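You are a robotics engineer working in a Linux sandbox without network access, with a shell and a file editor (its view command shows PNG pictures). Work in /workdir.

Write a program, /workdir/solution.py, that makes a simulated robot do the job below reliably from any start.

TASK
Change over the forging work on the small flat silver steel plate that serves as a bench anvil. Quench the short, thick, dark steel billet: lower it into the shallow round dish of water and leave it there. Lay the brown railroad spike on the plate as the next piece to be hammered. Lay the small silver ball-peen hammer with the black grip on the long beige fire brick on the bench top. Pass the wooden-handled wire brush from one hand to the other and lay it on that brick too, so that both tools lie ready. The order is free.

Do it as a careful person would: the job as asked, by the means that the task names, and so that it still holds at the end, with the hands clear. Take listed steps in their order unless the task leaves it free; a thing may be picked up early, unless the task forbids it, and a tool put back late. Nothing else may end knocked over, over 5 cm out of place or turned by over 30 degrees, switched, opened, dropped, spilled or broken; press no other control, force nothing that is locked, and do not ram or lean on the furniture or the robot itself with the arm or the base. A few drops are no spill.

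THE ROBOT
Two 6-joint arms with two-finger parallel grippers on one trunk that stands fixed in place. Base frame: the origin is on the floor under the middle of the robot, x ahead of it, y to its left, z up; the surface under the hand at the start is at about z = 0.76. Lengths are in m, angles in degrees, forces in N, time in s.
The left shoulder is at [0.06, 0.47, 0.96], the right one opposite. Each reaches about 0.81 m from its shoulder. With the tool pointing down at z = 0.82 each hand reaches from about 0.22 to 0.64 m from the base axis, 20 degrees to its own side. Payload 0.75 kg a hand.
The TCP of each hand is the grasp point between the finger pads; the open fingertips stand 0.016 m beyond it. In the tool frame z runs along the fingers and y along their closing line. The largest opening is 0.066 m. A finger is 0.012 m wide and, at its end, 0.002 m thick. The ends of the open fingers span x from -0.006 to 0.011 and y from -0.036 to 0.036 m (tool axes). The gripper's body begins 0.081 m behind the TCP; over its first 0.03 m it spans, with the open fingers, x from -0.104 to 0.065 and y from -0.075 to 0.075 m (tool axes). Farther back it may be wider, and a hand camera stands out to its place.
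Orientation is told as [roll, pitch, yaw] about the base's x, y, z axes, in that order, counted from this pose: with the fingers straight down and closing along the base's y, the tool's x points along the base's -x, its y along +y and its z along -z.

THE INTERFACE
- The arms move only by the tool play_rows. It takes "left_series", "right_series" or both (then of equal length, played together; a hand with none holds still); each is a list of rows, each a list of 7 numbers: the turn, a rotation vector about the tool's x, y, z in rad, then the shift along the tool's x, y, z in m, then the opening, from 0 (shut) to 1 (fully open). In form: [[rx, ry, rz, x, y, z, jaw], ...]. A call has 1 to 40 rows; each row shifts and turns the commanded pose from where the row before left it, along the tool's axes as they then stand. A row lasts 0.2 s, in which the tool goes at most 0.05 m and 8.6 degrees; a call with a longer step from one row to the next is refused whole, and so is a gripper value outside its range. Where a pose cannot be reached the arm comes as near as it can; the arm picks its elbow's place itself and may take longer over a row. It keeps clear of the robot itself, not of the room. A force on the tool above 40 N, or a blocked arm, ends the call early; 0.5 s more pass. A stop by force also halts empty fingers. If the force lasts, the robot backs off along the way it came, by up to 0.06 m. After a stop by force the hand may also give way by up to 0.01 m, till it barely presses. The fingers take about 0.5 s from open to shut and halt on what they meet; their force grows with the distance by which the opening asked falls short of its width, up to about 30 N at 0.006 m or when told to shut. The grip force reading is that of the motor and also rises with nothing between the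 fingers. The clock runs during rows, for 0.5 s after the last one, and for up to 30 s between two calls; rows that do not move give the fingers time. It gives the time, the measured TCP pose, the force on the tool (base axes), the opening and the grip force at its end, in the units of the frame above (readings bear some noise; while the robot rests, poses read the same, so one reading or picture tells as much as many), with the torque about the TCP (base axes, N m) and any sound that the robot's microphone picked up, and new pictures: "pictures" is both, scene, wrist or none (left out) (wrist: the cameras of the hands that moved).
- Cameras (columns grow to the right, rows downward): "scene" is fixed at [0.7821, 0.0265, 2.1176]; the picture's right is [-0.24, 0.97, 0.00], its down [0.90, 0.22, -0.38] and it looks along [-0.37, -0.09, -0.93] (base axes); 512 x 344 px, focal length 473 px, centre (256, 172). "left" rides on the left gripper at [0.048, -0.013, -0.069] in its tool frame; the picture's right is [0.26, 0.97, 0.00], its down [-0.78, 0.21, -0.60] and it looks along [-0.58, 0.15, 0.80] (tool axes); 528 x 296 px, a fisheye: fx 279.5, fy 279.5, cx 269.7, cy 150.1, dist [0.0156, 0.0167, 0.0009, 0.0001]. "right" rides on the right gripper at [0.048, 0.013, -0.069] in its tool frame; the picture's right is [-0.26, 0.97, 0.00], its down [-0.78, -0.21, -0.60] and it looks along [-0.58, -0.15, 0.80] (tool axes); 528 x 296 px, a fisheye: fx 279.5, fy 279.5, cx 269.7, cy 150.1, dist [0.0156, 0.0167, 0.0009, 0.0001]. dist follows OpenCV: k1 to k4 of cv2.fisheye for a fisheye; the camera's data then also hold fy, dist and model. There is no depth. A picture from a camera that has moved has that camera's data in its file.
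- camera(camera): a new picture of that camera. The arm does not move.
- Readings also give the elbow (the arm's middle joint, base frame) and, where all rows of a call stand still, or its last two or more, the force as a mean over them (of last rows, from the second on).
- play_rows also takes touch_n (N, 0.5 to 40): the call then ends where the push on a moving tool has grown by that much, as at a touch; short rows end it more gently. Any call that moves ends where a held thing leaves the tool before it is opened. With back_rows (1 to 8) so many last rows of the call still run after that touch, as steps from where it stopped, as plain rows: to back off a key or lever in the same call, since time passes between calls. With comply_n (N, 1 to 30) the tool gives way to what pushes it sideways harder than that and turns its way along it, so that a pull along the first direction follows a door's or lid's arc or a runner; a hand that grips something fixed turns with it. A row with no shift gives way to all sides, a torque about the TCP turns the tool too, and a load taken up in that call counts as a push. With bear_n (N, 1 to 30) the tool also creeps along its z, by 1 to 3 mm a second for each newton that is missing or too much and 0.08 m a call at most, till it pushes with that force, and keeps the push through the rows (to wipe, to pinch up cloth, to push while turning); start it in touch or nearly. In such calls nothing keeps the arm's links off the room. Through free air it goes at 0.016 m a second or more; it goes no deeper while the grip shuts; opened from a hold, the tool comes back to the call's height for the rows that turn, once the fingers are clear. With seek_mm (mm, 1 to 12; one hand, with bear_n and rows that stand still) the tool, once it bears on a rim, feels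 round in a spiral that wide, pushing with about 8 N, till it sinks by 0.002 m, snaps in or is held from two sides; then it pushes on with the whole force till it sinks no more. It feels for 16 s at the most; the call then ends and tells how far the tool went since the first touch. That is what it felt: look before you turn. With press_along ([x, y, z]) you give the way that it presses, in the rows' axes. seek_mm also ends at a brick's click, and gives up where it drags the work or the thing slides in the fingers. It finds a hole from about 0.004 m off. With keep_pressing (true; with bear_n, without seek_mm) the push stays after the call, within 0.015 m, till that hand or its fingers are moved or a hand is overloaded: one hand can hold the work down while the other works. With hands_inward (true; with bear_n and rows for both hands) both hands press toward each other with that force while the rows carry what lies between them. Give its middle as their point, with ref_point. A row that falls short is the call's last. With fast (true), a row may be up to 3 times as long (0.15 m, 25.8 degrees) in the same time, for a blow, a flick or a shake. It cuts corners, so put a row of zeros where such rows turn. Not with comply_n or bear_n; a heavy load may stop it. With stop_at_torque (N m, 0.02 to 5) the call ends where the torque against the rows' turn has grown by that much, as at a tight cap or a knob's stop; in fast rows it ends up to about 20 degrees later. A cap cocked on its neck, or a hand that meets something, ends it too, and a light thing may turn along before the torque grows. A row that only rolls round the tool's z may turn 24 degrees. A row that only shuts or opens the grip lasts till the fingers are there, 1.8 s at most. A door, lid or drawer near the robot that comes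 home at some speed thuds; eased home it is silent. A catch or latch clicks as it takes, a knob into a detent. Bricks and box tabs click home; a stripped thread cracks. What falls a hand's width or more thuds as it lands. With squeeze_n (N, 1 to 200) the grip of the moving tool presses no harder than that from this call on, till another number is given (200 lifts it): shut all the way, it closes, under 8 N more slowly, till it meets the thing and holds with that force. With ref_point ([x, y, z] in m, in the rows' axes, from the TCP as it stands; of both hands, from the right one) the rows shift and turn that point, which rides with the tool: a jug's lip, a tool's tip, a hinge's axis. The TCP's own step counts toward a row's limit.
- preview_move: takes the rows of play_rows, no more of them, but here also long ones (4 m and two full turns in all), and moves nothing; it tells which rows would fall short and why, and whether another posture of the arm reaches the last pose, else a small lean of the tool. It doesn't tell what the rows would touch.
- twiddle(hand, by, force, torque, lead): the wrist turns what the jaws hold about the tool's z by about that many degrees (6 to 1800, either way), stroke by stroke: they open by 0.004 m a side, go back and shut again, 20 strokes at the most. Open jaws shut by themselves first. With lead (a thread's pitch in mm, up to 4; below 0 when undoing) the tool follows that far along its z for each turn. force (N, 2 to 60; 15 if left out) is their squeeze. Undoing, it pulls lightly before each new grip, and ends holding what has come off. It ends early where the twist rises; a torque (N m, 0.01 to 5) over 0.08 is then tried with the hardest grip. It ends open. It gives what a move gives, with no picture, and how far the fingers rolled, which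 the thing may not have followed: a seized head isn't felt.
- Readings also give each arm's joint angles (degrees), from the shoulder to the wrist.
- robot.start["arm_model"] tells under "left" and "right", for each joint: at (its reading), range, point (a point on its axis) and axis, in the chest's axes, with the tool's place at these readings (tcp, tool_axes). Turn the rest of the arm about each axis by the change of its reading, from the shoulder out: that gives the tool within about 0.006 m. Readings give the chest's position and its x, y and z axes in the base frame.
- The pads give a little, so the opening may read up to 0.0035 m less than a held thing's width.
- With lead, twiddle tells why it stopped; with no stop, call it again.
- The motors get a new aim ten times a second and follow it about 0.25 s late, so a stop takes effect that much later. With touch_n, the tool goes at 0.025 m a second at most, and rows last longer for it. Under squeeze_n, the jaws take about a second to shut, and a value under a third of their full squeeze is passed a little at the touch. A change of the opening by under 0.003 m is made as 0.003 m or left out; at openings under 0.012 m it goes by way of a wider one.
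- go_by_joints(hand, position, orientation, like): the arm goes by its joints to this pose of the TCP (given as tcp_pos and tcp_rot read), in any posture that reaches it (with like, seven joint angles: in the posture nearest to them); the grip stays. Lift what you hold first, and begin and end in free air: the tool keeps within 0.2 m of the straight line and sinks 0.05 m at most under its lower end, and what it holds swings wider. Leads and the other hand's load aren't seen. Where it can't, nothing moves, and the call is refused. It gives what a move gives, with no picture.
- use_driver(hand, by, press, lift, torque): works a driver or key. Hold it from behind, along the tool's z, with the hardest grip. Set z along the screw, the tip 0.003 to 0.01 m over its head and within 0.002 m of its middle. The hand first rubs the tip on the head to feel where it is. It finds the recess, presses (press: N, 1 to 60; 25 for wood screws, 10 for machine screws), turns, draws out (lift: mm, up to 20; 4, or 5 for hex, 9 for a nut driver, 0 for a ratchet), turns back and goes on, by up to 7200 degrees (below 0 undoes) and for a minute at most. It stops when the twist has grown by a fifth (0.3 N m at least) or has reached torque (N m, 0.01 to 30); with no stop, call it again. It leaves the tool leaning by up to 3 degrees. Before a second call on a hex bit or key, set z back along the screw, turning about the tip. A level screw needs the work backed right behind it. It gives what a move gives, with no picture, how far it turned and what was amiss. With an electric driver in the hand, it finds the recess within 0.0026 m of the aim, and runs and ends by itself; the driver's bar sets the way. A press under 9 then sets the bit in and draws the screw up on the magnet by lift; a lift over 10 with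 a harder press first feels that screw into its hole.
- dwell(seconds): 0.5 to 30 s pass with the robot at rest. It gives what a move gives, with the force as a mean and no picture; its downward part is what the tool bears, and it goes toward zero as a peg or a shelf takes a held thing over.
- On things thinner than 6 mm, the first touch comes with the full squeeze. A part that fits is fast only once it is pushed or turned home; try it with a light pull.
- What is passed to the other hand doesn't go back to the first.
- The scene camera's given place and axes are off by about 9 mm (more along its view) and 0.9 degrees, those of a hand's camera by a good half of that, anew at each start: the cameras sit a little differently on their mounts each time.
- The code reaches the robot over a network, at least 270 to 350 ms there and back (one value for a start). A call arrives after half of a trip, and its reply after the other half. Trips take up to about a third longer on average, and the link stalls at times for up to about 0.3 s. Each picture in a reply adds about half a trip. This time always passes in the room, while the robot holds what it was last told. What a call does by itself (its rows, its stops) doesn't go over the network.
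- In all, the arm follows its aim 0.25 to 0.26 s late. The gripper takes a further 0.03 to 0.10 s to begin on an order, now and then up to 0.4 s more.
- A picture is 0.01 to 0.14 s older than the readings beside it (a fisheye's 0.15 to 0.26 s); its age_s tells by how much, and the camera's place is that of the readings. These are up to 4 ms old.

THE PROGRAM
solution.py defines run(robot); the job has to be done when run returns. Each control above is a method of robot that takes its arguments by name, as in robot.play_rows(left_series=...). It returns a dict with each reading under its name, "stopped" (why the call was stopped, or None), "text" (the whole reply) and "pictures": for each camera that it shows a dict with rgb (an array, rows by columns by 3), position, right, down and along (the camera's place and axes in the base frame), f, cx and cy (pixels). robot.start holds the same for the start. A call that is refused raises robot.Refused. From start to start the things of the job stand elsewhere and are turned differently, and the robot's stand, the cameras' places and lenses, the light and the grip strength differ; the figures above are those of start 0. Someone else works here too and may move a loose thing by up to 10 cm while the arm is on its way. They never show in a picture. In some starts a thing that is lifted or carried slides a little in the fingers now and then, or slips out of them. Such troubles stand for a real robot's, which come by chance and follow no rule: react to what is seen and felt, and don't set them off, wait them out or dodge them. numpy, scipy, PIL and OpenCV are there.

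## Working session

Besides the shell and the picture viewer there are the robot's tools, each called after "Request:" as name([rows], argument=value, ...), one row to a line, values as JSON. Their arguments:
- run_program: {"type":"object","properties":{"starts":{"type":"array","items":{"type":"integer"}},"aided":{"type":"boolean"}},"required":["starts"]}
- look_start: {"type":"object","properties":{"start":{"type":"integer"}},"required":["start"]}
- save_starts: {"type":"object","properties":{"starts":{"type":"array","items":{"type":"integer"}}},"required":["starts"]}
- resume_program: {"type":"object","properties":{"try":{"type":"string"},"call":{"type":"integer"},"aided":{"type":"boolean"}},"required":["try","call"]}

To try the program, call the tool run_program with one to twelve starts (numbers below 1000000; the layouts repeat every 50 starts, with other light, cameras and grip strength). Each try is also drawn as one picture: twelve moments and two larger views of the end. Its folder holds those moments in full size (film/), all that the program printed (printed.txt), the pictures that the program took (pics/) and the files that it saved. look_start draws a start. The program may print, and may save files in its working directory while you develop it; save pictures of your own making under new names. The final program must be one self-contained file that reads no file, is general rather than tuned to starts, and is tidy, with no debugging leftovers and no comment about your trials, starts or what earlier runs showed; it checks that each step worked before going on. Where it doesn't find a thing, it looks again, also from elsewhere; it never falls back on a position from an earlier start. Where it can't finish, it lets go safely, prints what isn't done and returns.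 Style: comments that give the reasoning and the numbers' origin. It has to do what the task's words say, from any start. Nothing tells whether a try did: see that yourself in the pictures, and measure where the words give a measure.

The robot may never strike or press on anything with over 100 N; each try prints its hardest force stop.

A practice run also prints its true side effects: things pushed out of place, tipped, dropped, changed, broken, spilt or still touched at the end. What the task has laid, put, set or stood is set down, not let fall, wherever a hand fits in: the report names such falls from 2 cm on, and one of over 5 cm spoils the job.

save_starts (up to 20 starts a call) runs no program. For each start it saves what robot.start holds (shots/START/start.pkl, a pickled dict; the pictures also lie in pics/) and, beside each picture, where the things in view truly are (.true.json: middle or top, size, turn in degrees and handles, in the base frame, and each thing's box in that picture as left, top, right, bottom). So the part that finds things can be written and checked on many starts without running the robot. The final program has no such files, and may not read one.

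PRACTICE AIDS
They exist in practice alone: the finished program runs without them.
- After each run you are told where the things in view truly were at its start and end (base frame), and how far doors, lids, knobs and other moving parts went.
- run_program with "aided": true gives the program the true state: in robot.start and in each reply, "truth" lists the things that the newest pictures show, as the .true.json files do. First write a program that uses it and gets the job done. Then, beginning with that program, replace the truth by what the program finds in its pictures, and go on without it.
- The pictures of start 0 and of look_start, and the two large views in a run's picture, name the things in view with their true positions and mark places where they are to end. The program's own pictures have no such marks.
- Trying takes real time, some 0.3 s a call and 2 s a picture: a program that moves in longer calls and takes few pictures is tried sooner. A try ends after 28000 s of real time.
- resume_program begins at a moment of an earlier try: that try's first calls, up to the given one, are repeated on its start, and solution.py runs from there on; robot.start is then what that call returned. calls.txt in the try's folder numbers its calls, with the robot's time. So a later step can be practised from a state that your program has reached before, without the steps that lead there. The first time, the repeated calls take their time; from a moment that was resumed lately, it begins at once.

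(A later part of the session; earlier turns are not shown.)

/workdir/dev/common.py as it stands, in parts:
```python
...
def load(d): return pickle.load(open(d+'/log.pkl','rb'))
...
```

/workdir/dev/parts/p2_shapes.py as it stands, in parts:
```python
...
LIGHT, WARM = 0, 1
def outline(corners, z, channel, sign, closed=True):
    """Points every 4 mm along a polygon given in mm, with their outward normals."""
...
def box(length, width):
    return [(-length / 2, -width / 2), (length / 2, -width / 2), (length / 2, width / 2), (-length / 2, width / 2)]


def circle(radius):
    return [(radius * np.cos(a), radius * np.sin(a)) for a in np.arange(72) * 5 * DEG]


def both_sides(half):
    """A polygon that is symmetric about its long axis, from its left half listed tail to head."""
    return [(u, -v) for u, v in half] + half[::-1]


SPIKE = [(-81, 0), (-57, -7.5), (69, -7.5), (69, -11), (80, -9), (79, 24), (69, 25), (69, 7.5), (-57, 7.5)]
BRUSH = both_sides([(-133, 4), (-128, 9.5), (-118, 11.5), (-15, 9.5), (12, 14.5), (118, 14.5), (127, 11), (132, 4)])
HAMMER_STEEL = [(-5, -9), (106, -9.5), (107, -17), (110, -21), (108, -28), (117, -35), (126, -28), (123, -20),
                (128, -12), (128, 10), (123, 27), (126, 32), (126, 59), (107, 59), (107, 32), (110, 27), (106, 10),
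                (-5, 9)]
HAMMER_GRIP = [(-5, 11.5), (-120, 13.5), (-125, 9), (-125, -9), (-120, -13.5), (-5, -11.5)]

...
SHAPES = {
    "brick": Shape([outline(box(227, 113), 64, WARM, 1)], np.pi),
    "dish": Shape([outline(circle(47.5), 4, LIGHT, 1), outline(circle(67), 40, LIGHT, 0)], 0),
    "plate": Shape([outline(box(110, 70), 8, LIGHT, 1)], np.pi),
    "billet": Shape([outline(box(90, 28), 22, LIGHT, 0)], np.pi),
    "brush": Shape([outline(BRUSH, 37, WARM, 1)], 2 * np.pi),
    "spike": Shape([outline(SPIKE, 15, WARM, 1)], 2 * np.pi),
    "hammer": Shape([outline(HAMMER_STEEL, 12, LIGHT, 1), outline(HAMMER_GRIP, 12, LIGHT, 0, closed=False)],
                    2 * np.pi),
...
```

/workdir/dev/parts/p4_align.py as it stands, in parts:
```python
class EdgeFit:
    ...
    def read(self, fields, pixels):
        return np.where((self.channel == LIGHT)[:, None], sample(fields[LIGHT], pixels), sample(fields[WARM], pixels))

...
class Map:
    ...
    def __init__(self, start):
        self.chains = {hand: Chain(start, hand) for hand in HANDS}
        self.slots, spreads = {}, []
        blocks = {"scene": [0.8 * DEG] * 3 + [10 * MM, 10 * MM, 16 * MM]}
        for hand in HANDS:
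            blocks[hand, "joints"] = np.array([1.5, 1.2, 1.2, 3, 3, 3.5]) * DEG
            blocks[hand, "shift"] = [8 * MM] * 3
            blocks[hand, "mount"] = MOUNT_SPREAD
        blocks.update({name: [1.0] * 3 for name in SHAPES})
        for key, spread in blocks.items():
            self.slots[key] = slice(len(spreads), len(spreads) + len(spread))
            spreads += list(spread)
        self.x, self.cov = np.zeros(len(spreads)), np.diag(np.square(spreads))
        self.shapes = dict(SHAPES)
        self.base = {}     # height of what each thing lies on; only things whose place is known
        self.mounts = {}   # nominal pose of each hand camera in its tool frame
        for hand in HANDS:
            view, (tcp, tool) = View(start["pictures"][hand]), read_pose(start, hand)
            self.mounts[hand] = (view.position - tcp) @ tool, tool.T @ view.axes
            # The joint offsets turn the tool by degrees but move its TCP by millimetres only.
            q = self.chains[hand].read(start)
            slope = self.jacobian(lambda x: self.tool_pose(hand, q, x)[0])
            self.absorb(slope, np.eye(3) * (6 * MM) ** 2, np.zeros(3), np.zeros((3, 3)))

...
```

```bash
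cd /workdir/dev; for f in build.py common.py t_sweep.py t_map.py kin.py arm1.py base0.py truth.py; do echo "=== $f"; cat $f; done; echo; echo ==== solution; tail -80 ../solution.py
```

```text
=== build.py
import glob,sys
def text(): return ''.join(open(f).read() for f in sorted(glob.glob('/workdir/dev/parts/p*.py')))
if __name__=='__main__':
    open('/workdir/dev/sol.py','w').write(text())
    open('/workdir/solution.py','w').write(text()+''.join(open(f).read() for f in sys.argv[1:]))
=== common.py
import sys; sys.path.insert(0,'/workdir/dev')
import build; open('/workdir/dev/sol.py','w').write(build.text())
from sol import *
import pickle,glob,time
from truth import truth,start
from sheet import sheet
np.set_printoptions(legacy="1.25",precision=1,suppress=True,linewidth=220)
NAMES={'brick':'large fire brick','dish':'flux dish','plate':'steel plate','billet':'steel billet','brush':'wire brush','spike':'railroad spike','hammer':'ball-peen hammer'}
def tpose(T,n):
    if isinstance(T,list): T={t['name']:t for t in T}
    t=T.get(NAMES[n])
    if t is None: return None
    a=np.radians(t['yaw']); p=np.array(t['centre'][:2]); v=np.array([-np.sin(a),np.cos(a)])
    if n=='spike': p=p-0.0073*v
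    if n=='hammer': p=p+0.0125*v; a+=np.pi
    return np.r_[p,a]
def load(d): return pickle.load(open(d+'/log.pkl','rb'))
def draw(view,fit):
    im=view.picture['rgb'][...,::-1].copy(); im=cv2.resize(im,None,fx=2,fy=2,interpolation=cv2.INTER_CUBIC)
    m=cv2.resize(view.clear,None,fx=2,fy=2)<.5; im[m]=im[m]//2+[40,0,0]
    P=fit.edges(fit.y[None])[0][0]
    for p,vo,vi in zip(P,fit.votes,fit.visible):
        if vi: cv2.circle(im,(int(p[0]*2+1),int(p[1]*2+1)),1,(0,255,0) if vo>.3 else (0,0,255),-1)
    return im
=== t_sweep.py
from common import *
for d in sorted(glob.glob('../runs/00[456]*')):
    L=load(d); r=L[1][1]; v=View(r['pictures']['scene']); line=d[-7:]; t0=time.time()
    for n,sh in SHAPES.items():
        P=v.sweep(sh,BENCH_Z+(0.008 if n=='billet' else 0),(0.2,-0.52),(0.7,0.48),3); t=tpose(r['truth'],n)
        ok=[np.linalg.norm(p[1:3]-t[:2])<0.04 and (sh.period==0 or abs(wrap(p[3]-t[2],sh.period))<.15) for p in P]
        line+=f' | {n} '+' '.join(f"{p[0]:.2f}{'*' if o else ' '}" for p,o in zip(P,ok))
    print(line,round(time.time()-t0,1))
=== t_map.py
from common import *
verbose=len(sys.argv)>1
out={}
for d in (sorted(glob.glob('../runs/00[56]*')) if not verbose else sys.argv[1:]):
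    L=load(d); M=Map(L[0][1]); r=L[1][1]; T=r['truth']; t0=time.time(); ims=[]
    v=M.view(r,'scene')
    for n,sh in SHAPES.items():
        t=tpose(T,n); b=BENCH_Z+(0.008 if n=='billet' else 0)
        p=v.sweep(sh,b,t[:2]-.04,t[:2]+.04)[0]; M.put(n,p[1:],b,v)
    f=M.fit(v,list(SHAPES)); M.keep(f,list(SHAPES)); ims.append(draw(v,f))
    if verbose: print({n:round(s,2) for n,s in f.support.items()})
    ms=[]
    for i,(tag,r) in [(0,L[0])]+list(enumerate(L))[2:]:
        for c in HANDS:
            if c not in (r.get('pictures') or {}): continue
            if tag in('start','calib') and sum(a==c for a,_ in ms)<2: ms.append((c,round(M.fit_mount(r,c),2)))
            if tag=='start': continue
            v=M.view(r,c); f=M.fit(v,list(SHAPES)); good=[n for n in SHAPES if f.share[n]>.2 and f.support[n]>.35]; M.keep(f,good); ims.append(draw(v,f))
            if verbose: print(i,c[0],tag[:6],np.degrees(f.y[:3]),f.y[3:6]*1000,' '.join(f'{n}:{f.share[n]:.1f}/{f.support[n]:.2f}' for n in SHAPES if f.share[n]>.1))
            else: out.setdefault('inn',[]).append((tag,np.degrees(np.linalg.norm(f.y[:3])),np.linalg.norm(f.y[3:6])*1000))
    E=np.array([M[n]-tpose(T,n) for n in SHAPES]); E[:,2]=wrap(E[:,2],np.pi); E[1,2]=0
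    print(d[-7:],[s for _,s in ms],'xy err mean',E[:,:2].mean(0)*1000,'yaw',np.degrees(np.median(E[:,2])).round(1),round(time.time()-t0))
    for h in HANDS:
        q=M.chains[h].read(L[0][1]); p,R=M.tool_pose(h,q); p0,R0=read_pose(L[0][1],h)
        print('    ',h[0],'dq',np.degrees(M[h,'joints']),'c',M[h,'shift']*1000,'mount',M[h,'mount'][3:]*1000,'tcp err',(p-p0)*1000,np.degrees(turn_between(R0,R)))
    pickle.dump(M,open(d+'/map.pkl','wb'))
    if verbose: sheet(ims[:9],'a.png',cols=3,scale=.55)
if not verbose: A=np.array([o[1:] for o in out['inn'] if o[0]!='calib']); print('innov',np.percentile(A,[50,90,100],axis=0).T)
=== kin.py
class Kin:
    def __init__(s,m,chest):
        k=[i for i,(a,b) in enumerate(m['range']) if b>a]
        s.k=k; s.at=np.array(m['at'])[k]; s.rng=np.array(m['range'])[k]
        s.pt=np.array(m['point'])[k]+chest; s.ax=np.array(m['axis'])[k]; s.ax/=np.linalg.norm(s.ax,axis=1)[:,None]
        s.tcp=np.array(m['tcp'])+chest; s.R=Rot.from_matrix(np.array(m['tool_axes']).T).as_matrix()
    def fk(s,q):
        Rs=Rot.from_rotvec(s.ax*np.radians(q-s.at)[:,None]).as_matrix(); R=np.eye(3); t=np.zeros(3); P=[];A=[]
        for Ri,p,a in zip(Rs,s.pt,s.ax):
            P.append(R@p+t); A.append(R@a); t=t+R@(p-Ri@p); R=R@Ri
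        return R@s.tcp+t,R@s.R,np.array(P),np.array(A)
    def ik(s,p,R,q):
        q=np.array(q,float)
        for i in range(40):
            c,Q,P,A=s.fk(q); e=np.r_[p-c,0.3*Rot.from_matrix(R@Q.T).as_rotvec()]
            if np.linalg.norm(e)<2e-4: return q,True
            J=np.c_[np.cross(A,c-P),0.3*A].T
            d=np.degrees(J.T@np.linalg.solve(J@J.T+1e-4*np.eye(6),e)); q=q+d*min(1,25/np.abs(d).max())
            q=np.clip(q,s.rng[:,0],s.rng[:,1])
        return q,False
def tool(heading,lean=0,side=0):
    # heading: direction (deg) that the camera faces (tool -x); lean: fingers swung toward it
    return Rot.from_euler('z',heading,degrees=True).as_matrix()@rpy(side,-lean,0)
=== arm1.py
class Rig2:
    def __init__(s,robot):
        s.robot=robot; s.last=robot.start; s.log=[('start',robot.start)]
        s.K={h:Kin(robot.start['arm_model'][h],np.array(robot.start['chest position'])) for h in('left','right')}
        s.cmd={h:s.params(h) for h in s.K}; s.jaw={h:s.last[h+'_grip_width']/0.066 for h in s.K}
        s.jaw={h:min(1.,v) for h,v in s.jaw.items()}
    def params(s,h):
        r,p,y=s.last[h+'_tcp_rot']; return np.array([*s.last[h+'_tcp_pos'],y,-p,r])
    def q(s,h): return np.array(s.last[h+'_joint angles'])[s.K[h].k]
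    def ok(s,h,P):
        q=s.q(h)
        for a in np.linspace(0,1,5)[1:]:
            Q=s.cmd[h]+(np.array(P)-s.cmd[h])*a; q,ok=s.K[h].ik(Q[:3],tool(*Q[3:]),q)
            if not ok: return False
        return True
    def move(s,tg,step=0.035,ang=7,hold=2,tag='',quiet=False,**kw):
        n=1; tg={h:np.array(P,float) for h,P in tg.items()}
        for h,P in tg.items():
            d=P-s.cmd[h]; n=max(n,int(np.ceil(np.linalg.norm(d[:3])/step)),int(np.ceil(np.linalg.norm(d[3:])/ang)))
        a={}
        for h,P in tg.items():
            W=np.linspace(s.cmd[h],P,n+1); rows=[]
            for A,B in zip(W,W[1:]):
                Ra=tool(*A[3:]); rows.append([*map(float,Rot.from_matrix(Ra.T@tool(*B[3:])).as_rotvec()),*map(float,Ra.T@(B[:3]-A[:3])),float(s.jaw[h])])
            a[h+'_series']=rows+[[0]*6+[float(s.jaw[h])]]*hold
        s.last=s.robot.play_rows(**a,**kw); s.log.append((tag,s.last))
        for h,P in tg.items():
            s.cmd[h]=P; e=s.params(h)-P; e[3]=(e[3]+180)%360-180
            if not quiet: print(tag,h,'t',s.last['t'],'cmd',np.round(P,3),'err',np.round(e[:3]*1000,1),np.round(e[3:],1),'F',s.last[h+'_wrist_force'],'w',s.last[h+'_grip_width'],s.last[h+'_grasp_force'],s.last['stopped'])
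        return s.last
    def save(s): pickle.dump(s.log,open('log.pkl','wb'))
PARK={'left':[0.09,0.22,1.02,-80,0,0],'right':[0.09,-0.22,1.02,80,0,0]}
np.set_printoptions(suppress=True,linewidth=200)
=== base0.py
import numpy as np, cv2, pickle, time
from scipy.spatial.transform import Rotation as Rot
R0=np.diag([-1.,1,-1])
def rpy(r,p,y): return Rot.from_euler('xyz',[r,p,y],degrees=True).as_matrix()@R0
def to_rpy(R): return Rot.from_matrix(R@R0).as_euler('xyz',degrees=True)
class Rig:
    def __init__(s,robot):
        s.robot=robot; s.last=robot.start; s.log=[('start',robot.start)]
        s.cmd={h:s.pose(h) for h in('left','right')}; s.jaw={'left':1.,'right':1.}
    def pose(s,h): return np.array(s.last[h+'_tcp_pos']),rpy(*s.last[h+'_tcp_rot'])
    def rows(s,h,p,R,n,jaw):
        p0,Ra=s.cmd[h]; rv=Rot.from_matrix(Ra.T@R).as_rotvec()/n; out=[]
        for i in range(n):
            out.append([*map(float,rv),*map(float,Ra.T@(p-p0)/n),jaw]); Ra=Ra@Rot.from_rotvec(rv).as_matrix()
        return out
    def move(s,tg,step=0.03,ang=6,hold=2,tag='',**kw):
        n=1
        for h,(p,R) in tg.items():
            p0,Ra=s.cmd[h]
            n=max(n,int(np.ceil(np.linalg.norm(np.array(p)-p0)/step)),int(np.ceil(np.degrees(Rot.from_matrix(Ra.T@R).magnitude())/ang)))
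        a={h+'_series':s.rows(h,np.array(p),R,n,s.jaw[h])+[[0]*6+[s.jaw[h]]]*hold for h,(p,R) in tg.items()}
        s.last=s.robot.play_rows(**a,**kw); s.log.append((tag,s.last))
        for h,(p,R) in tg.items():
            s.cmd[h]=(np.array(p),R); q,Q=s.pose(h)
            print(tag,h,'t',s.last['t'],'cmd',np.round(p,4),np.round(to_rpy(R),1),'err',np.round((q-p)*1000,1),np.round(Rot.from_matrix(Q@R.T).as_rotvec(degrees=True),1),'F',s.last[h+'_wrist_force'],'w',s.last[h+'_grip_width'],s.last[h+'_grasp_force'],s.last['stopped'])
        return s.last
    def save(s): pickle.dump(s.log,open('log.pkl','wb'))
=== truth.py
import json, pickle, numpy as np, glob, os
def truth(s):
    T={}
    for c in ('scene','left','right'):
        for t in json.load(open(f'/workdir/shots/{s}/pics/000_{c}.true.json'))['things']:
            T.setdefault(t['name'],t)
    return T
def start(s): return pickle.load(open(f'/workdir/shots/{s}/start.pkl','rb'))
if __name__=='__main__':
    names=set()
    for s in range(40): names|=set(truth(s))
    print(names)
    for n in ['steel billet','steel plate','flux dish','railroad spike','ball-peen hammer','large fire brick','wire brush']:
        print(n)
        for s in range(40):
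            t=truth(s).get(n)
            if t is None: print(s,None); continue
            print(s,t['centre'],t['size'] if s<6 else '',t['yaw'],t['tilt'],t['foot_top_z'],t.get('handles','')) if n in('wire brush',) or s<14 else None

==== solution
    def fk(s,q):
        Rs=Rot.from_rotvec(s.ax*np.radians(q-s.at)[:,None]).as_matrix(); R=np.eye(3); t=np.zeros(3); P=[];A=[]
        for Ri,p,a in zip(Rs,s.pt,s.ax):
            P.append(R@p+t); A.append(R@a); t=t+R@(p-Ri@p); R=R@Ri
        return R@s.tcp+t,R@s.R,np.array(P),np.array(A)
    def ik(s,p,R,q):
        q=np.array(q,float)
        for i in range(40):
            c,Q,P,A=s.fk(q); e=np.r_[p-c,0.3*Rot.from_matrix(R@Q.T).as_rotvec()]
            if np.linalg.norm(e)<2e-4: return q,True
            J=np.c_[np.cross(A,c-P),0.3*A].T
            d=np.degrees(J.T@np.linalg.solve(J@J.T+1e-4*np.eye(6),e)); q=q+d*min(1,25/np.abs(d).max())
            q=np.clip(q,s.rng[:,0],s.rng[:,1])
        return q,False
def tool(heading,lean=0,side=0):
    # heading: direction (deg) that the camera faces (tool -x); lean: fingers swung toward it
    return Rot.from_euler('z',heading,degrees=True).as_matrix()@rpy(side,-lean,0)
class Rig2:
    def __init__(s,robot):
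        s.robot=robot; s.last=robot.start; s.log=[('start',robot.start)]
        s.K={h:Kin(robot.start['arm_model'][h],np.array(robot.start['chest position'])) for h in('left','right')}
        s.cmd={h:s.params(h) for h in s.K}; s.jaw={h:s.last[h+'_grip_width']/0.066 for h in s.K}
        s.jaw={h:min(1.,v) for h,v in s.jaw.items()}
    def params(s,h):
        r,p,y=s.last[h+'_tcp_rot']; return np.array([*s.last[h+'_tcp_pos'],y,-p,r])
    def q(s,h): return np.array(s.last[h+'_joint angles'])[s.K[h].k]
    def ok(s,h,P):
        q=s.q(h)
        for a in np.linspace(0,1,5)[1:]:
            Q=s.cmd[h]+(np.array(P)-s.cmd[h])*a; q,ok=s.K[h].ik(Q[:3],tool(*Q[3:]),q)
            if not ok: return False
        return True
    def move(s,tg,step=0.035,ang=7,hold=2,tag='',quiet=False,**kw):
        n=1; tg={h:np.array(P,float) for h,P in tg.items()}
        for h,P in tg.items():
            d=P-s.cmd[h]; n=max(n,int(np.ceil(np.linalg.norm(d[:3])/step)),int(np.ceil(np.linalg.norm(d[3:])/ang)))
        a={}
        for h,P in tg.items():
            W=np.linspace(s.cmd[h],P,n+1); rows=[]
            for A,B in zip(W,W[1:]):
                Ra=tool(*A[3:]); rows.append([*map(float,Rot.from_matrix(Ra.T@tool(*B[3:])).as_rotvec()),*map(float,Ra.T@(B[:3]-A[:3])),float(s.jaw[h])])
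            a[h+'_series']=rows+[[0]*6+[float(s.jaw[h])]]*hold
        s.last=s.robot.play_rows(**a,**kw); s.log.append((tag,s.last))
        for h,P in tg.items():
            s.cmd[h]=P; e=s.params(h)-P; e[3]=(e[3]+180)%360-180
            if not quiet: print(tag,h,'t',s.last['t'],'cmd',np.round(P,3),'err',np.round(e[:3]*1000,1),np.round(e[3:],1),'F',s.last[h+'_wrist_force'],'w',s.last[h+'_grip_width'],s.last[h+'_grasp_force'],s.last['stopped'])
        return s.last
    def save(s): pickle.dump(s.log,open('log.pkl','wb'))
PARK={'left':[0.09,0.22,1.02,-80,0,0],'right':[0.09,-0.22,1.02,80,0,0]}
np.set_printoptions(suppress=True,linewidth=200)
def run(robot):
    g=Rig2(robot)
    try:
        g.move(PARK,tag='park',pictures='both',quiet=True)
        T={t['name']:t for t in g.last['truth']}
        y0=T['steel plate']['centre'][1]; x0=T['steel plate']['centre'][0]
        def goto(h,P,tag):
            P=np.array(P,float); U=P.copy(); U[2]=max(U[2],0.93)
            if not g.ok(h,U) or not g.ok(h,P): return False
            if g.cmd[h][2]<0.91: V=g.cmd[h].copy(); V[2]=0.92; g.move({h:V},hold=0,quiet=True,step=.045)
            if U[2]>P[2]: g.move({h:U},hold=0,quiet=True,step=.045,ang=8)
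            g.move({h:P},tag=tag,pictures='wrist',hold=2,quiet=True,step=.045,ang=8); return True
        def at(name,du=0):
            t=T[name]; a=np.radians(t['yaw']); return np.array(t['centre'])+du*np.array([np.cos(a),np.sin(a),0])
        for h,sg in (('left',-1),('right',1)):
            c=(at('steel plate')+at('flux dish'))/2 if h=='left' else (at('steel plate')+at('large fire brick'))/2
            c[0]-=0.03
            for hd,lean,dist in [(0,-10,.36),(50*sg,-10,.36),(95*sg,-5,.36),(-40*sg,0,.33)]:
                for dl in (0,10,20):
                    R=tool(hd,lean+dl); cam=np.array([0.048,0.013*sg,-0.069]); al=np.array([-.42,-.1*sg,.9]); al/=np.linalg.norm(al)
                    if goto(h,np.r_[c-R@(cam+al*dist),hd,lean+dl,0],'calib'): break
            for name,du in ([('flux dish',0),('steel billet',0),('railroad spike',.012),('wire brush',-.02)] if h=='left' else [('railroad spike',.012),('steel billet',0),('ball-peen hammer',-.06),('large fire brick',0)]):
                p=at(name,du); p[2]=T[name]['foot_top_z'][1]-0.003; sh=np.array([.06,-.47*sg]); rad=np.degrees(np.arctan2(*(p[:2]-sh)[::-1]))
                hd=rad+(T[name]['yaw']-rad+90)%180-90
                for lean in (0,10,20,30):
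                    R=tool(hd,lean)
                    if g.K[h].ik(p,R,g.K[h].at)[1] and goto(h,np.r_[p+R@[.05,0,-.09],hd,lean,0],name): break
            P=g.cmd[h].copy(); P[2]=max(P[2],0.97); g.move({h:P},quiet=True,hold=0); g.move({h:PARK[h]},quiet=True,hold=0,step=.045,ang=8)
    finally:
        g.save()
```

View /workdir/start0/pics/000_scene.png

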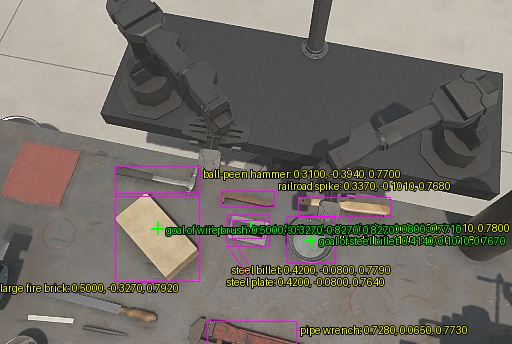

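```bash
cd /workdir; ls runs runs/004_start0 runs/006_start5; cat dev/show.py dev/sheet.py; python3 - <<'E'
import pickle
L=pickle.load(open('runs/006_start5/log.pkl','rb'))
print(L[1][1].keys()); print(L[1][1]['text'][:3000]); print(L[0][1]['arm_model']['left'])
for t in L[1][1]['truth']: print(t)
E
```

```text
runs:
003_start0
004_start0
005_start1
005_start2
005_start3
005_start4
006_start12
006_start14
006_start18
006_start5
006_start7
006_start8

runs/004_start0:
calls.txt
cams.pkl
film
film.png
log.pkl
pics
printed.txt
solution.py

runs/006_start5:
calls.txt
film
film.png
log.pkl
map.pkl
pics
printed.txt
solution.py
import sys,pickle,cv2; sys.path.insert(0,'/workdir/dev')
from sheet import sheet
L=pickle.load(open(sys.argv[1]+'/log.pkl','rb'))
ims=[];lab=[]
for a in sys.argv[4:]:
    i=int(a.rstrip('lrs')); P=L[i][1]['pictures']
    for c,p in P.items():
        if a[-1].isdigit() or c[0]==a[-1]: ims.append(p['rgb'][...,::-1].copy()); lab.append(f'{i}{c[0]}')
sheet(ims,'/workdir/dev/a.png',cols=int(sys.argv[2]),scale=float(sys.argv[3]),labels=lab)
import sys, cv2, numpy as np
def sheet(files, out, cols=3, scale=1.0, labels=None):
    ims=[]
    for i,f in enumerate(files):
        im=cv2.imread(f) if isinstance(f,str) else f
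        im=cv2.resize(im,None,fx=scale,fy=scale,interpolation=cv2.INTER_CUBIC)
        cv2.putText(im,str(labels[i] if labels else i),(5,18),0,0.6,(0,255,255),2)
        ims.append(im)
    h=max(i.shape[0] for i in ims); w=max(i.shape[1] for i in ims)
    rows=(len(ims)+cols-1)//cols
    S=np.zeros((rows*h,cols*w,3),np.uint8)
    for k,im in enumerate(ims):
        S[k//cols*h:k//cols*h+im.shape[0],k%cols*w:k%cols*w+im.shape[1]]=im
    cv2.imwrite(out,S)
if __name__=='__main__':
    sheet([f'shots/{i}/pics/000_scene.png' for i in range(12)],'dev/s0.png',labels=list(range(12)))
dict_keys(['stopped', 'text', 't', 'left_tcp_pos', 'left_tcp_rot', 'left_wrist_force', 'left_mean force', 'left_ft_torque', 'left_grip_width', 'left_grasp_force', 'left_joint angles', 'left_elbow', 'right_tcp_pos', 'right_tcp_rot', 'right_wrist_force', 'right_mean force', 'right_ft_torque', 'right_grip_width', 'right_grasp_force', 'right_joint angles', 'right_elbow', "left joints allow a turn about the tool's z of", "right joints allow a turn about the tool's z of", 'chest position', 'chest axes', 'truth', 'pictures'])
t: 3.5
left_tcp_pos: [0.0915, 0.22, 1.0186]
left_tcp_rot: [0.7, 0.5, -79.6]
left_wrist_force: [2.1, -12.1, 4.9]
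left_mean force: [2.11, -12.05, 4.55]
left_ft_torque: [0.26, 0.18, 0.06]
left_grip_width: 0.0661
left_grasp_force: 0.1
left_joint angles: [83.3, -19.3, 0.0, 117.8, -0.7, 82.0, 3.8]
left_elbow: [0.055, 0.513, 1.263]
right_tcp_pos: [0.0911, -0.217, 1.0199]
right_tcp_rot: [-0.9, 0.1, 79.9]
right_wrist_force: [1.2, 13.4, 3.9]
right_mean force: [2.27, 13.4, 3.5]
right_ft_torque: [0.22, -0.12, -0.02]
right_grip_width: 0.0661
right_grasp_force: 0.1
right_joint angles: [83.7, -19.0, 0.0, 117.3, -0.9, 81.9, 3.9]
right_elbow: [0.055, -0.5112, 1.2629]
left joints allow a turn about the tool's z of: [170.0, -170.0]
right joints allow a turn about the tool's z of: [170.0, -170.0]
chest position: [0.0, 0.0, 0.9601]
chest axes: [[1.0, 0.0, 0.0], [0.0, 1.0, 0.0], [0.0, 0.0, 1.0]]
{'at': [41.11, 9.63, 0.0, 82.36, 0.0, 88.56, 41.05], 'range': [[-175.0, 175.0], [-104.0, 70.0], [0.0, 0.0], [2.0, 178.0], [-175.0, 175.0], [-105.0, 126.0], [-175.0, 175.0]], 'point': [[0.06, 0.47, -0.048], [0.06, 0.47, 0.0], [0.06, 0.47, 0.0], [0.142, 0.3984, 0.2858], [0.2927, 0.267, 0.2789], [0.368, 0.2013, 0.2754], [0.3672, 0.2019, 0.1707]], 'axis': [[0.0, 0.0, -1.0], [0.6575, 0.7535, 0.0], [0.0, 0.0, 0.0], [0.6575, 0.7535, 0.0], [-0.753, 0.6571, 0.0347], [0.6575, 0.7535, 0.0], [0.0073, -0.0064, 1.0]], 'slides': [False, False, False, False, False, False, False], 'tcp': [0.3666, 0.2025, 0.0757], 'tool_axes': [[-1.0, 0.0001, 0.0065], [0.0002, 1.0, 0.0064], [-0.0065, 0.0064, -1.0]]}
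{'name': 'steel billet', 'centre': [0.42, 0.02, 0.779], 'size': [0.09, 0.028, 0.022], 'yaw': -90.0, 'tilt': 0, 'foot_top_z': [0.768, 0.79]}
{'name': 'flux dish', 'centre': [0.528, 0.265, 0.781], 'size': [0.136, 0.133, 0.041], 'yaw': -115.0, 'tilt': 0, 'foot_top_z': [0.76, 0.801]}
{'name': 'railroad spike', 'centre': [0.289, -0.091, 0.768], 'size': [0.162, 0.038, 0.016], 'yaw': 2.0, 'tilt': 0, 'foot_top_z': [0.76, 0.776]}
{'name': 'steel plate', 'centre': [0.42, 0.02, 0.764], 'size': [0.11, 0.07, 0.008], 'yaw': -90.0, 'tilt': 0, 'foot_top_z': [0.76, 0.768]}
{'name': 'ball-peen hammer', 'centre': [0.31, -0.294, 0.77], 'size': [0.251, 0.021, 0.095], 'yaw': -90.0, 'tilt': 91, 'foot_top_z': [0.757, 0.782], 'handles': [[0.323, -0.36, 0.77]]}
{'name': 'large fire brick', 'centre': [0.585, -0.213, 0.792], 'size': [0.228, 0.114, 0.064], 'yaw': -72.0, 'tilt': 0, 'foot_top_z': [0.76, 0.824]}
{'name': 'wire brush', 'centre': [0.286, 0.101, 0.78], 'size': [0.266, 0.03, 0.04], 'yaw': -81.0, 'tilt': 0, 'foot_top_z': [0.76, 0.8], 'handles': [[0.275, 0.176, 0.793]]}
```

View /workdir/runs/006_start5/film.png

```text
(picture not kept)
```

```bash
cd /workdir/dev; python3 - <<'E'
s=open('parts/p2_shapes.py').read()
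s=s.replace("SPIKE = [(-81, 0), (-57, -7.5), (69, -7.5), (69, -11), (80, -9), (79, 24), (69, 25), (69, 7.5), (-57, 7.5)]",
"SPIKE = [(-80, 0), (-56, -8), (68.5, -8), (68.5, -11.5), (80.5, -9.5), (79.5, 24.5), (68.5, 25.5), (68.5, 8), (-56, 8)]")
s=s.replace("BRUSH = both_sides([(-133, 4), (-128, 9.5), (-118, 11.5), (-15, 9.5), (12, 14.5), (118, 14.5), (127, 11), (132, 4)])",
"BRUSH = both_sides([(-136, 4), (-131, 10.5), (-121, 12.5), (-17, 10.5), (10, 15.5), (119, 15.5), (128, 12), (133, 4)])")
s=s.replace("""HAMMER_STEEL = [(-5, -9), (106, -9.5), (107, -17), (110, -21), (108, -28), (117, -35), (126, -28), (123, -20),
                (128, -12), (128, 10), (123, 27), (126, 32), (126, 59), (107, 59), (107, 32), (110, 27), (106, 10),
                (-5, 9)]
HAMMER_GRIP = [(-5, 11.5), (-120, 13.5), (-125, 9), (-125, -9), (-120, -13.5), (-5, -11.5)]""",
"""HAMMER_STEEL = [(-5, -7.5), (105, -8), (106, -16), (109, -20), (107, -27), (115, -33), (123, -27), (120, -19),
                (125, -11), (125, 10), (120, 27), (123, 32), (123, 59), (106, 59), (106, 32), (109, 27), (105, 10),
                (-5, 8.5)]
HAMMER_GRIP = [(-5, 13.5), (-120, 15.5), (-126, 11), (-126, -9), (-120, -13.5), (-5, -11.5)]""")
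s=s.replace("box(227, 113), 64","box(228.5, 115), 63").replace("outline(circle(47.5), 4, LIGHT, 1), outline(circle(67), 40, LIGHT, 0)","outline(circle(47.6), 11.5, LIGHT, 1), outline(circle(67.7), 39, LIGHT, 0)")
s=s.replace("outline(BRUSH, 37,","outline(BRUSH, 33,").replace("outline(HAMMER_STEEL, 12, LIGHT, 1), outline(HAMMER_GRIP, 12,","outline(HAMMER_STEEL, 14.5, LIGHT, 1), outline(HAMMER_GRIP, 14,")
open('parts/p2_shapes.py','w').write(s)
s=open('parts/p4_align.py').read()
s=s.replace("np.eye(3) * (6 * MM) ** 2","np.eye(3) * (3 * MM) ** 2")
open('parts/p4_align.py','w').write(s)
E
time python3 t_map.py
```

```text
_start1 [0.88, 0.83, 0.86, 0.81] xy err mean [-0.  1.] yaw -0.0 5
     l dq [-0.6  0.4 -0.6  2.4 -0.2  1. ] c [-0.9  4.9  1.8] mount [ -2.7  -1.7 -11.4] tcp err [-0.5  0.1  1.8] [-1.9  1.4  2. ]
     r dq [-0.3 -0.2  0.1  0.2  1.8 -2.1] c [4.  4.1 1.6] mount [-3.   0.2 -2.7] tcp err [ 0.7 -1.8  2.5] [-0.9  1.5  1.7]
_start2 [0.8, 0.84, 0.8, 0.86] xy err mean [-1.6 -2.1] yaw 0.1 5
     l dq [ 0.5  0.1 -0.6 -1.8  1.3  2.9] c [-0.1 -4.8 -1.4] mount [ 2.4 -5.5  2.8] tcp err [ 0.7 -1.3  1.2] [ 1.6 -1.2  2.5]
     r dq [ 0.7  0.2  0.1 -1.3 -1.  -2.4] c [-3.1 -0.3  2.4] mount [ 0.  -6.7 -5.6] tcp err [-0.8  2.4  0.5] [-0.4 -1.4  2.8]
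_start3 [0.85, 0.8, 0.85, 0.79] xy err mean [0.1 0.6] yaw 0.4 5
     l dq [-0.3  0.2 -0.4 -0.1  0.4  3.9] c [-2.5 -1.4 -0.2] mount [-1.9 -0.6  6.9] tcp err [-0.6  0.1  0.1] [ 0.2 -0.   4.2]
     r dq [-0.2  0.3 -0.4  1.   0.5 -1.1] c [ 2.4 -0.2  3.4] mount [-4.2 -1.9  1.5] tcp err [1.3 0.9 2.7] [0.3 1.1 0.9]
_start4 [0.85, 0.83, 0.83, 0.84] xy err mean [-0.9  1.5] yaw -0.2 4
     l dq [ 1.3  0.8 -0.9 -2.7 -0.5 -1.4] c [-3.3  3.2  1.6] mount [-5.2  6.   2.8] tcp err [-0.4 -1.7  0.7] [ 1.  -2.5 -2.3]
     r dq [-0.2  0.   0.1  0.   0.7 -4.3] c [1.  3.9 1.4] mount [ 2.5  0.7 -0.4] tcp err [0.9 0.7 0.4] [-0.6  0.6  4. ]
start12 [0.85, 0.8, 0.9, 0.81] xy err mean [-1.  -0.2] yaw 0.0 4
     l dq [-0.7  0.9 -0.8  2.4  0.6  2.1] c [-0.4  3.1  4.5] mount [ 4.8  4.5 -8.4] tcp err [-0.4 -0.8  3.4] [-1.4  2.   2.8]
     r dq [ 0.4  0.2 -0.2 -1.6  0.9 -0.4] c [0.7 2.8 3. ] mount [-7.1  2.4  0.6] tcp err [0.7 0.3 2.8] [-1.4 -0.9  0.5]
start14 [0.83, 0.82, 0.74, 0.68] xy err mean [-1.8 -1.4] yaw 0.2 4
     l dq [ 0.7  0.6 -0.8 -2.3  1.1  1.5] c [-0.6 -2.8  1.7] mount [-3.4  3.3  8.6] tcp err [ 2.3 -0.7  2.1] [ 1.9 -1.7  1.2]
     r dq [ 0.6  0.1 -0.  -1.1 -0.4 -0.8] c [-2.5 -0.5  2.3] mount [-1.3  1.8  0.5] tcp err [-1.6  1.   1.5] [-0.4 -1.1  1.5]
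start18 [0.78, 0.78, 0.86, 0.78] xy err mean [-1.3 -1.3] yaw 0.3 4
     l dq [ 0.4  0.6 -0.4 -2.5 -0.3  1.9] c [-5.6 -3.2  2.6] mount [-3.  -4.3  3.7] tcp err [ 0.8 -1.3  0.4] [ 1.9 -1.8  1.3]
     r dq [ 0.7 -0.6  0.2 -1.1 -0.4  1.9] c [ 0.6  1.9 -1.4] mount [-0.6 -5.9  3.4] tcp err [-0.5  1.5  1.2] [-0.  -1.3 -1.3]
_start5 [0.76, 0.86, 0.85, 0.81] xy err mean [-1.2  1.8] yaw -0.0 5
     l dq [ 0.6  0.1 -0.1 -1.8  0.6 -0.1] c [ 1.   1.  -0.3] mount [1.4 2.6 8.1] tcp err [ 1.1  4.  -0.4] [ 1.7 -0.7 -0.7]
     r dq [-1.   0.3 -1.   2.1  3.9 -2.7] c [5.1 2.2 0. ] mount [-6.7  1.8  3.2] tcp err [-1.6 -4.3  4.5] [-0.3  3.8  1.6]
_start7 [0.78, 0.88, 0.8, 0.89] xy err mean [-2.9  2.4] yaw -0.3 5
     l dq [-0.3 -0.3  0.2  2.4 -0.3 -2.7] c [1.6 6.7 1.5] mount [ 3.6 -0.7  0.9] tcp err [-2.5  1.8  2.3] [-2.1  1.2 -2.4]
     r dq [-0.2  0.2  0.1 -1.4  2.8 -0. ] c [3.6 8.1 2.4] mount [ 3.8  6.5 -2.7] tcp err [ 2.2 -3.2  0.8] [-3.3  0.9 -0.3]
_start8 [0.88, 0.83, 0.81, 0.81] xy err mean [-0.7 -1.5] yaw 0.2 5
     l dq [ 0.6  0.1 -0.1 -1.9  0.7 -3.3] c [ 0.2 -4.1 -0.2] mount [ 5.3 -6.1 -3. ] tcp err [ 0.5 -1.3 -0. ] [ 1.8 -0.8 -4.2]
     r dq [ 0.3  0.2 -0.6 -0.9  0.2 -1.4] c [-2.4  1.1  0.3] mount [-2.1 -2.   2. ] tcp err [-0.1  1.8  1.6] [-0.5 -0.8  1.7]
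innov [[0.3 0.9 1.5]
 [1.7 3.3 5.7]]
real	0m46.230s
user	1m12.088s
sys	0m2.803s
```

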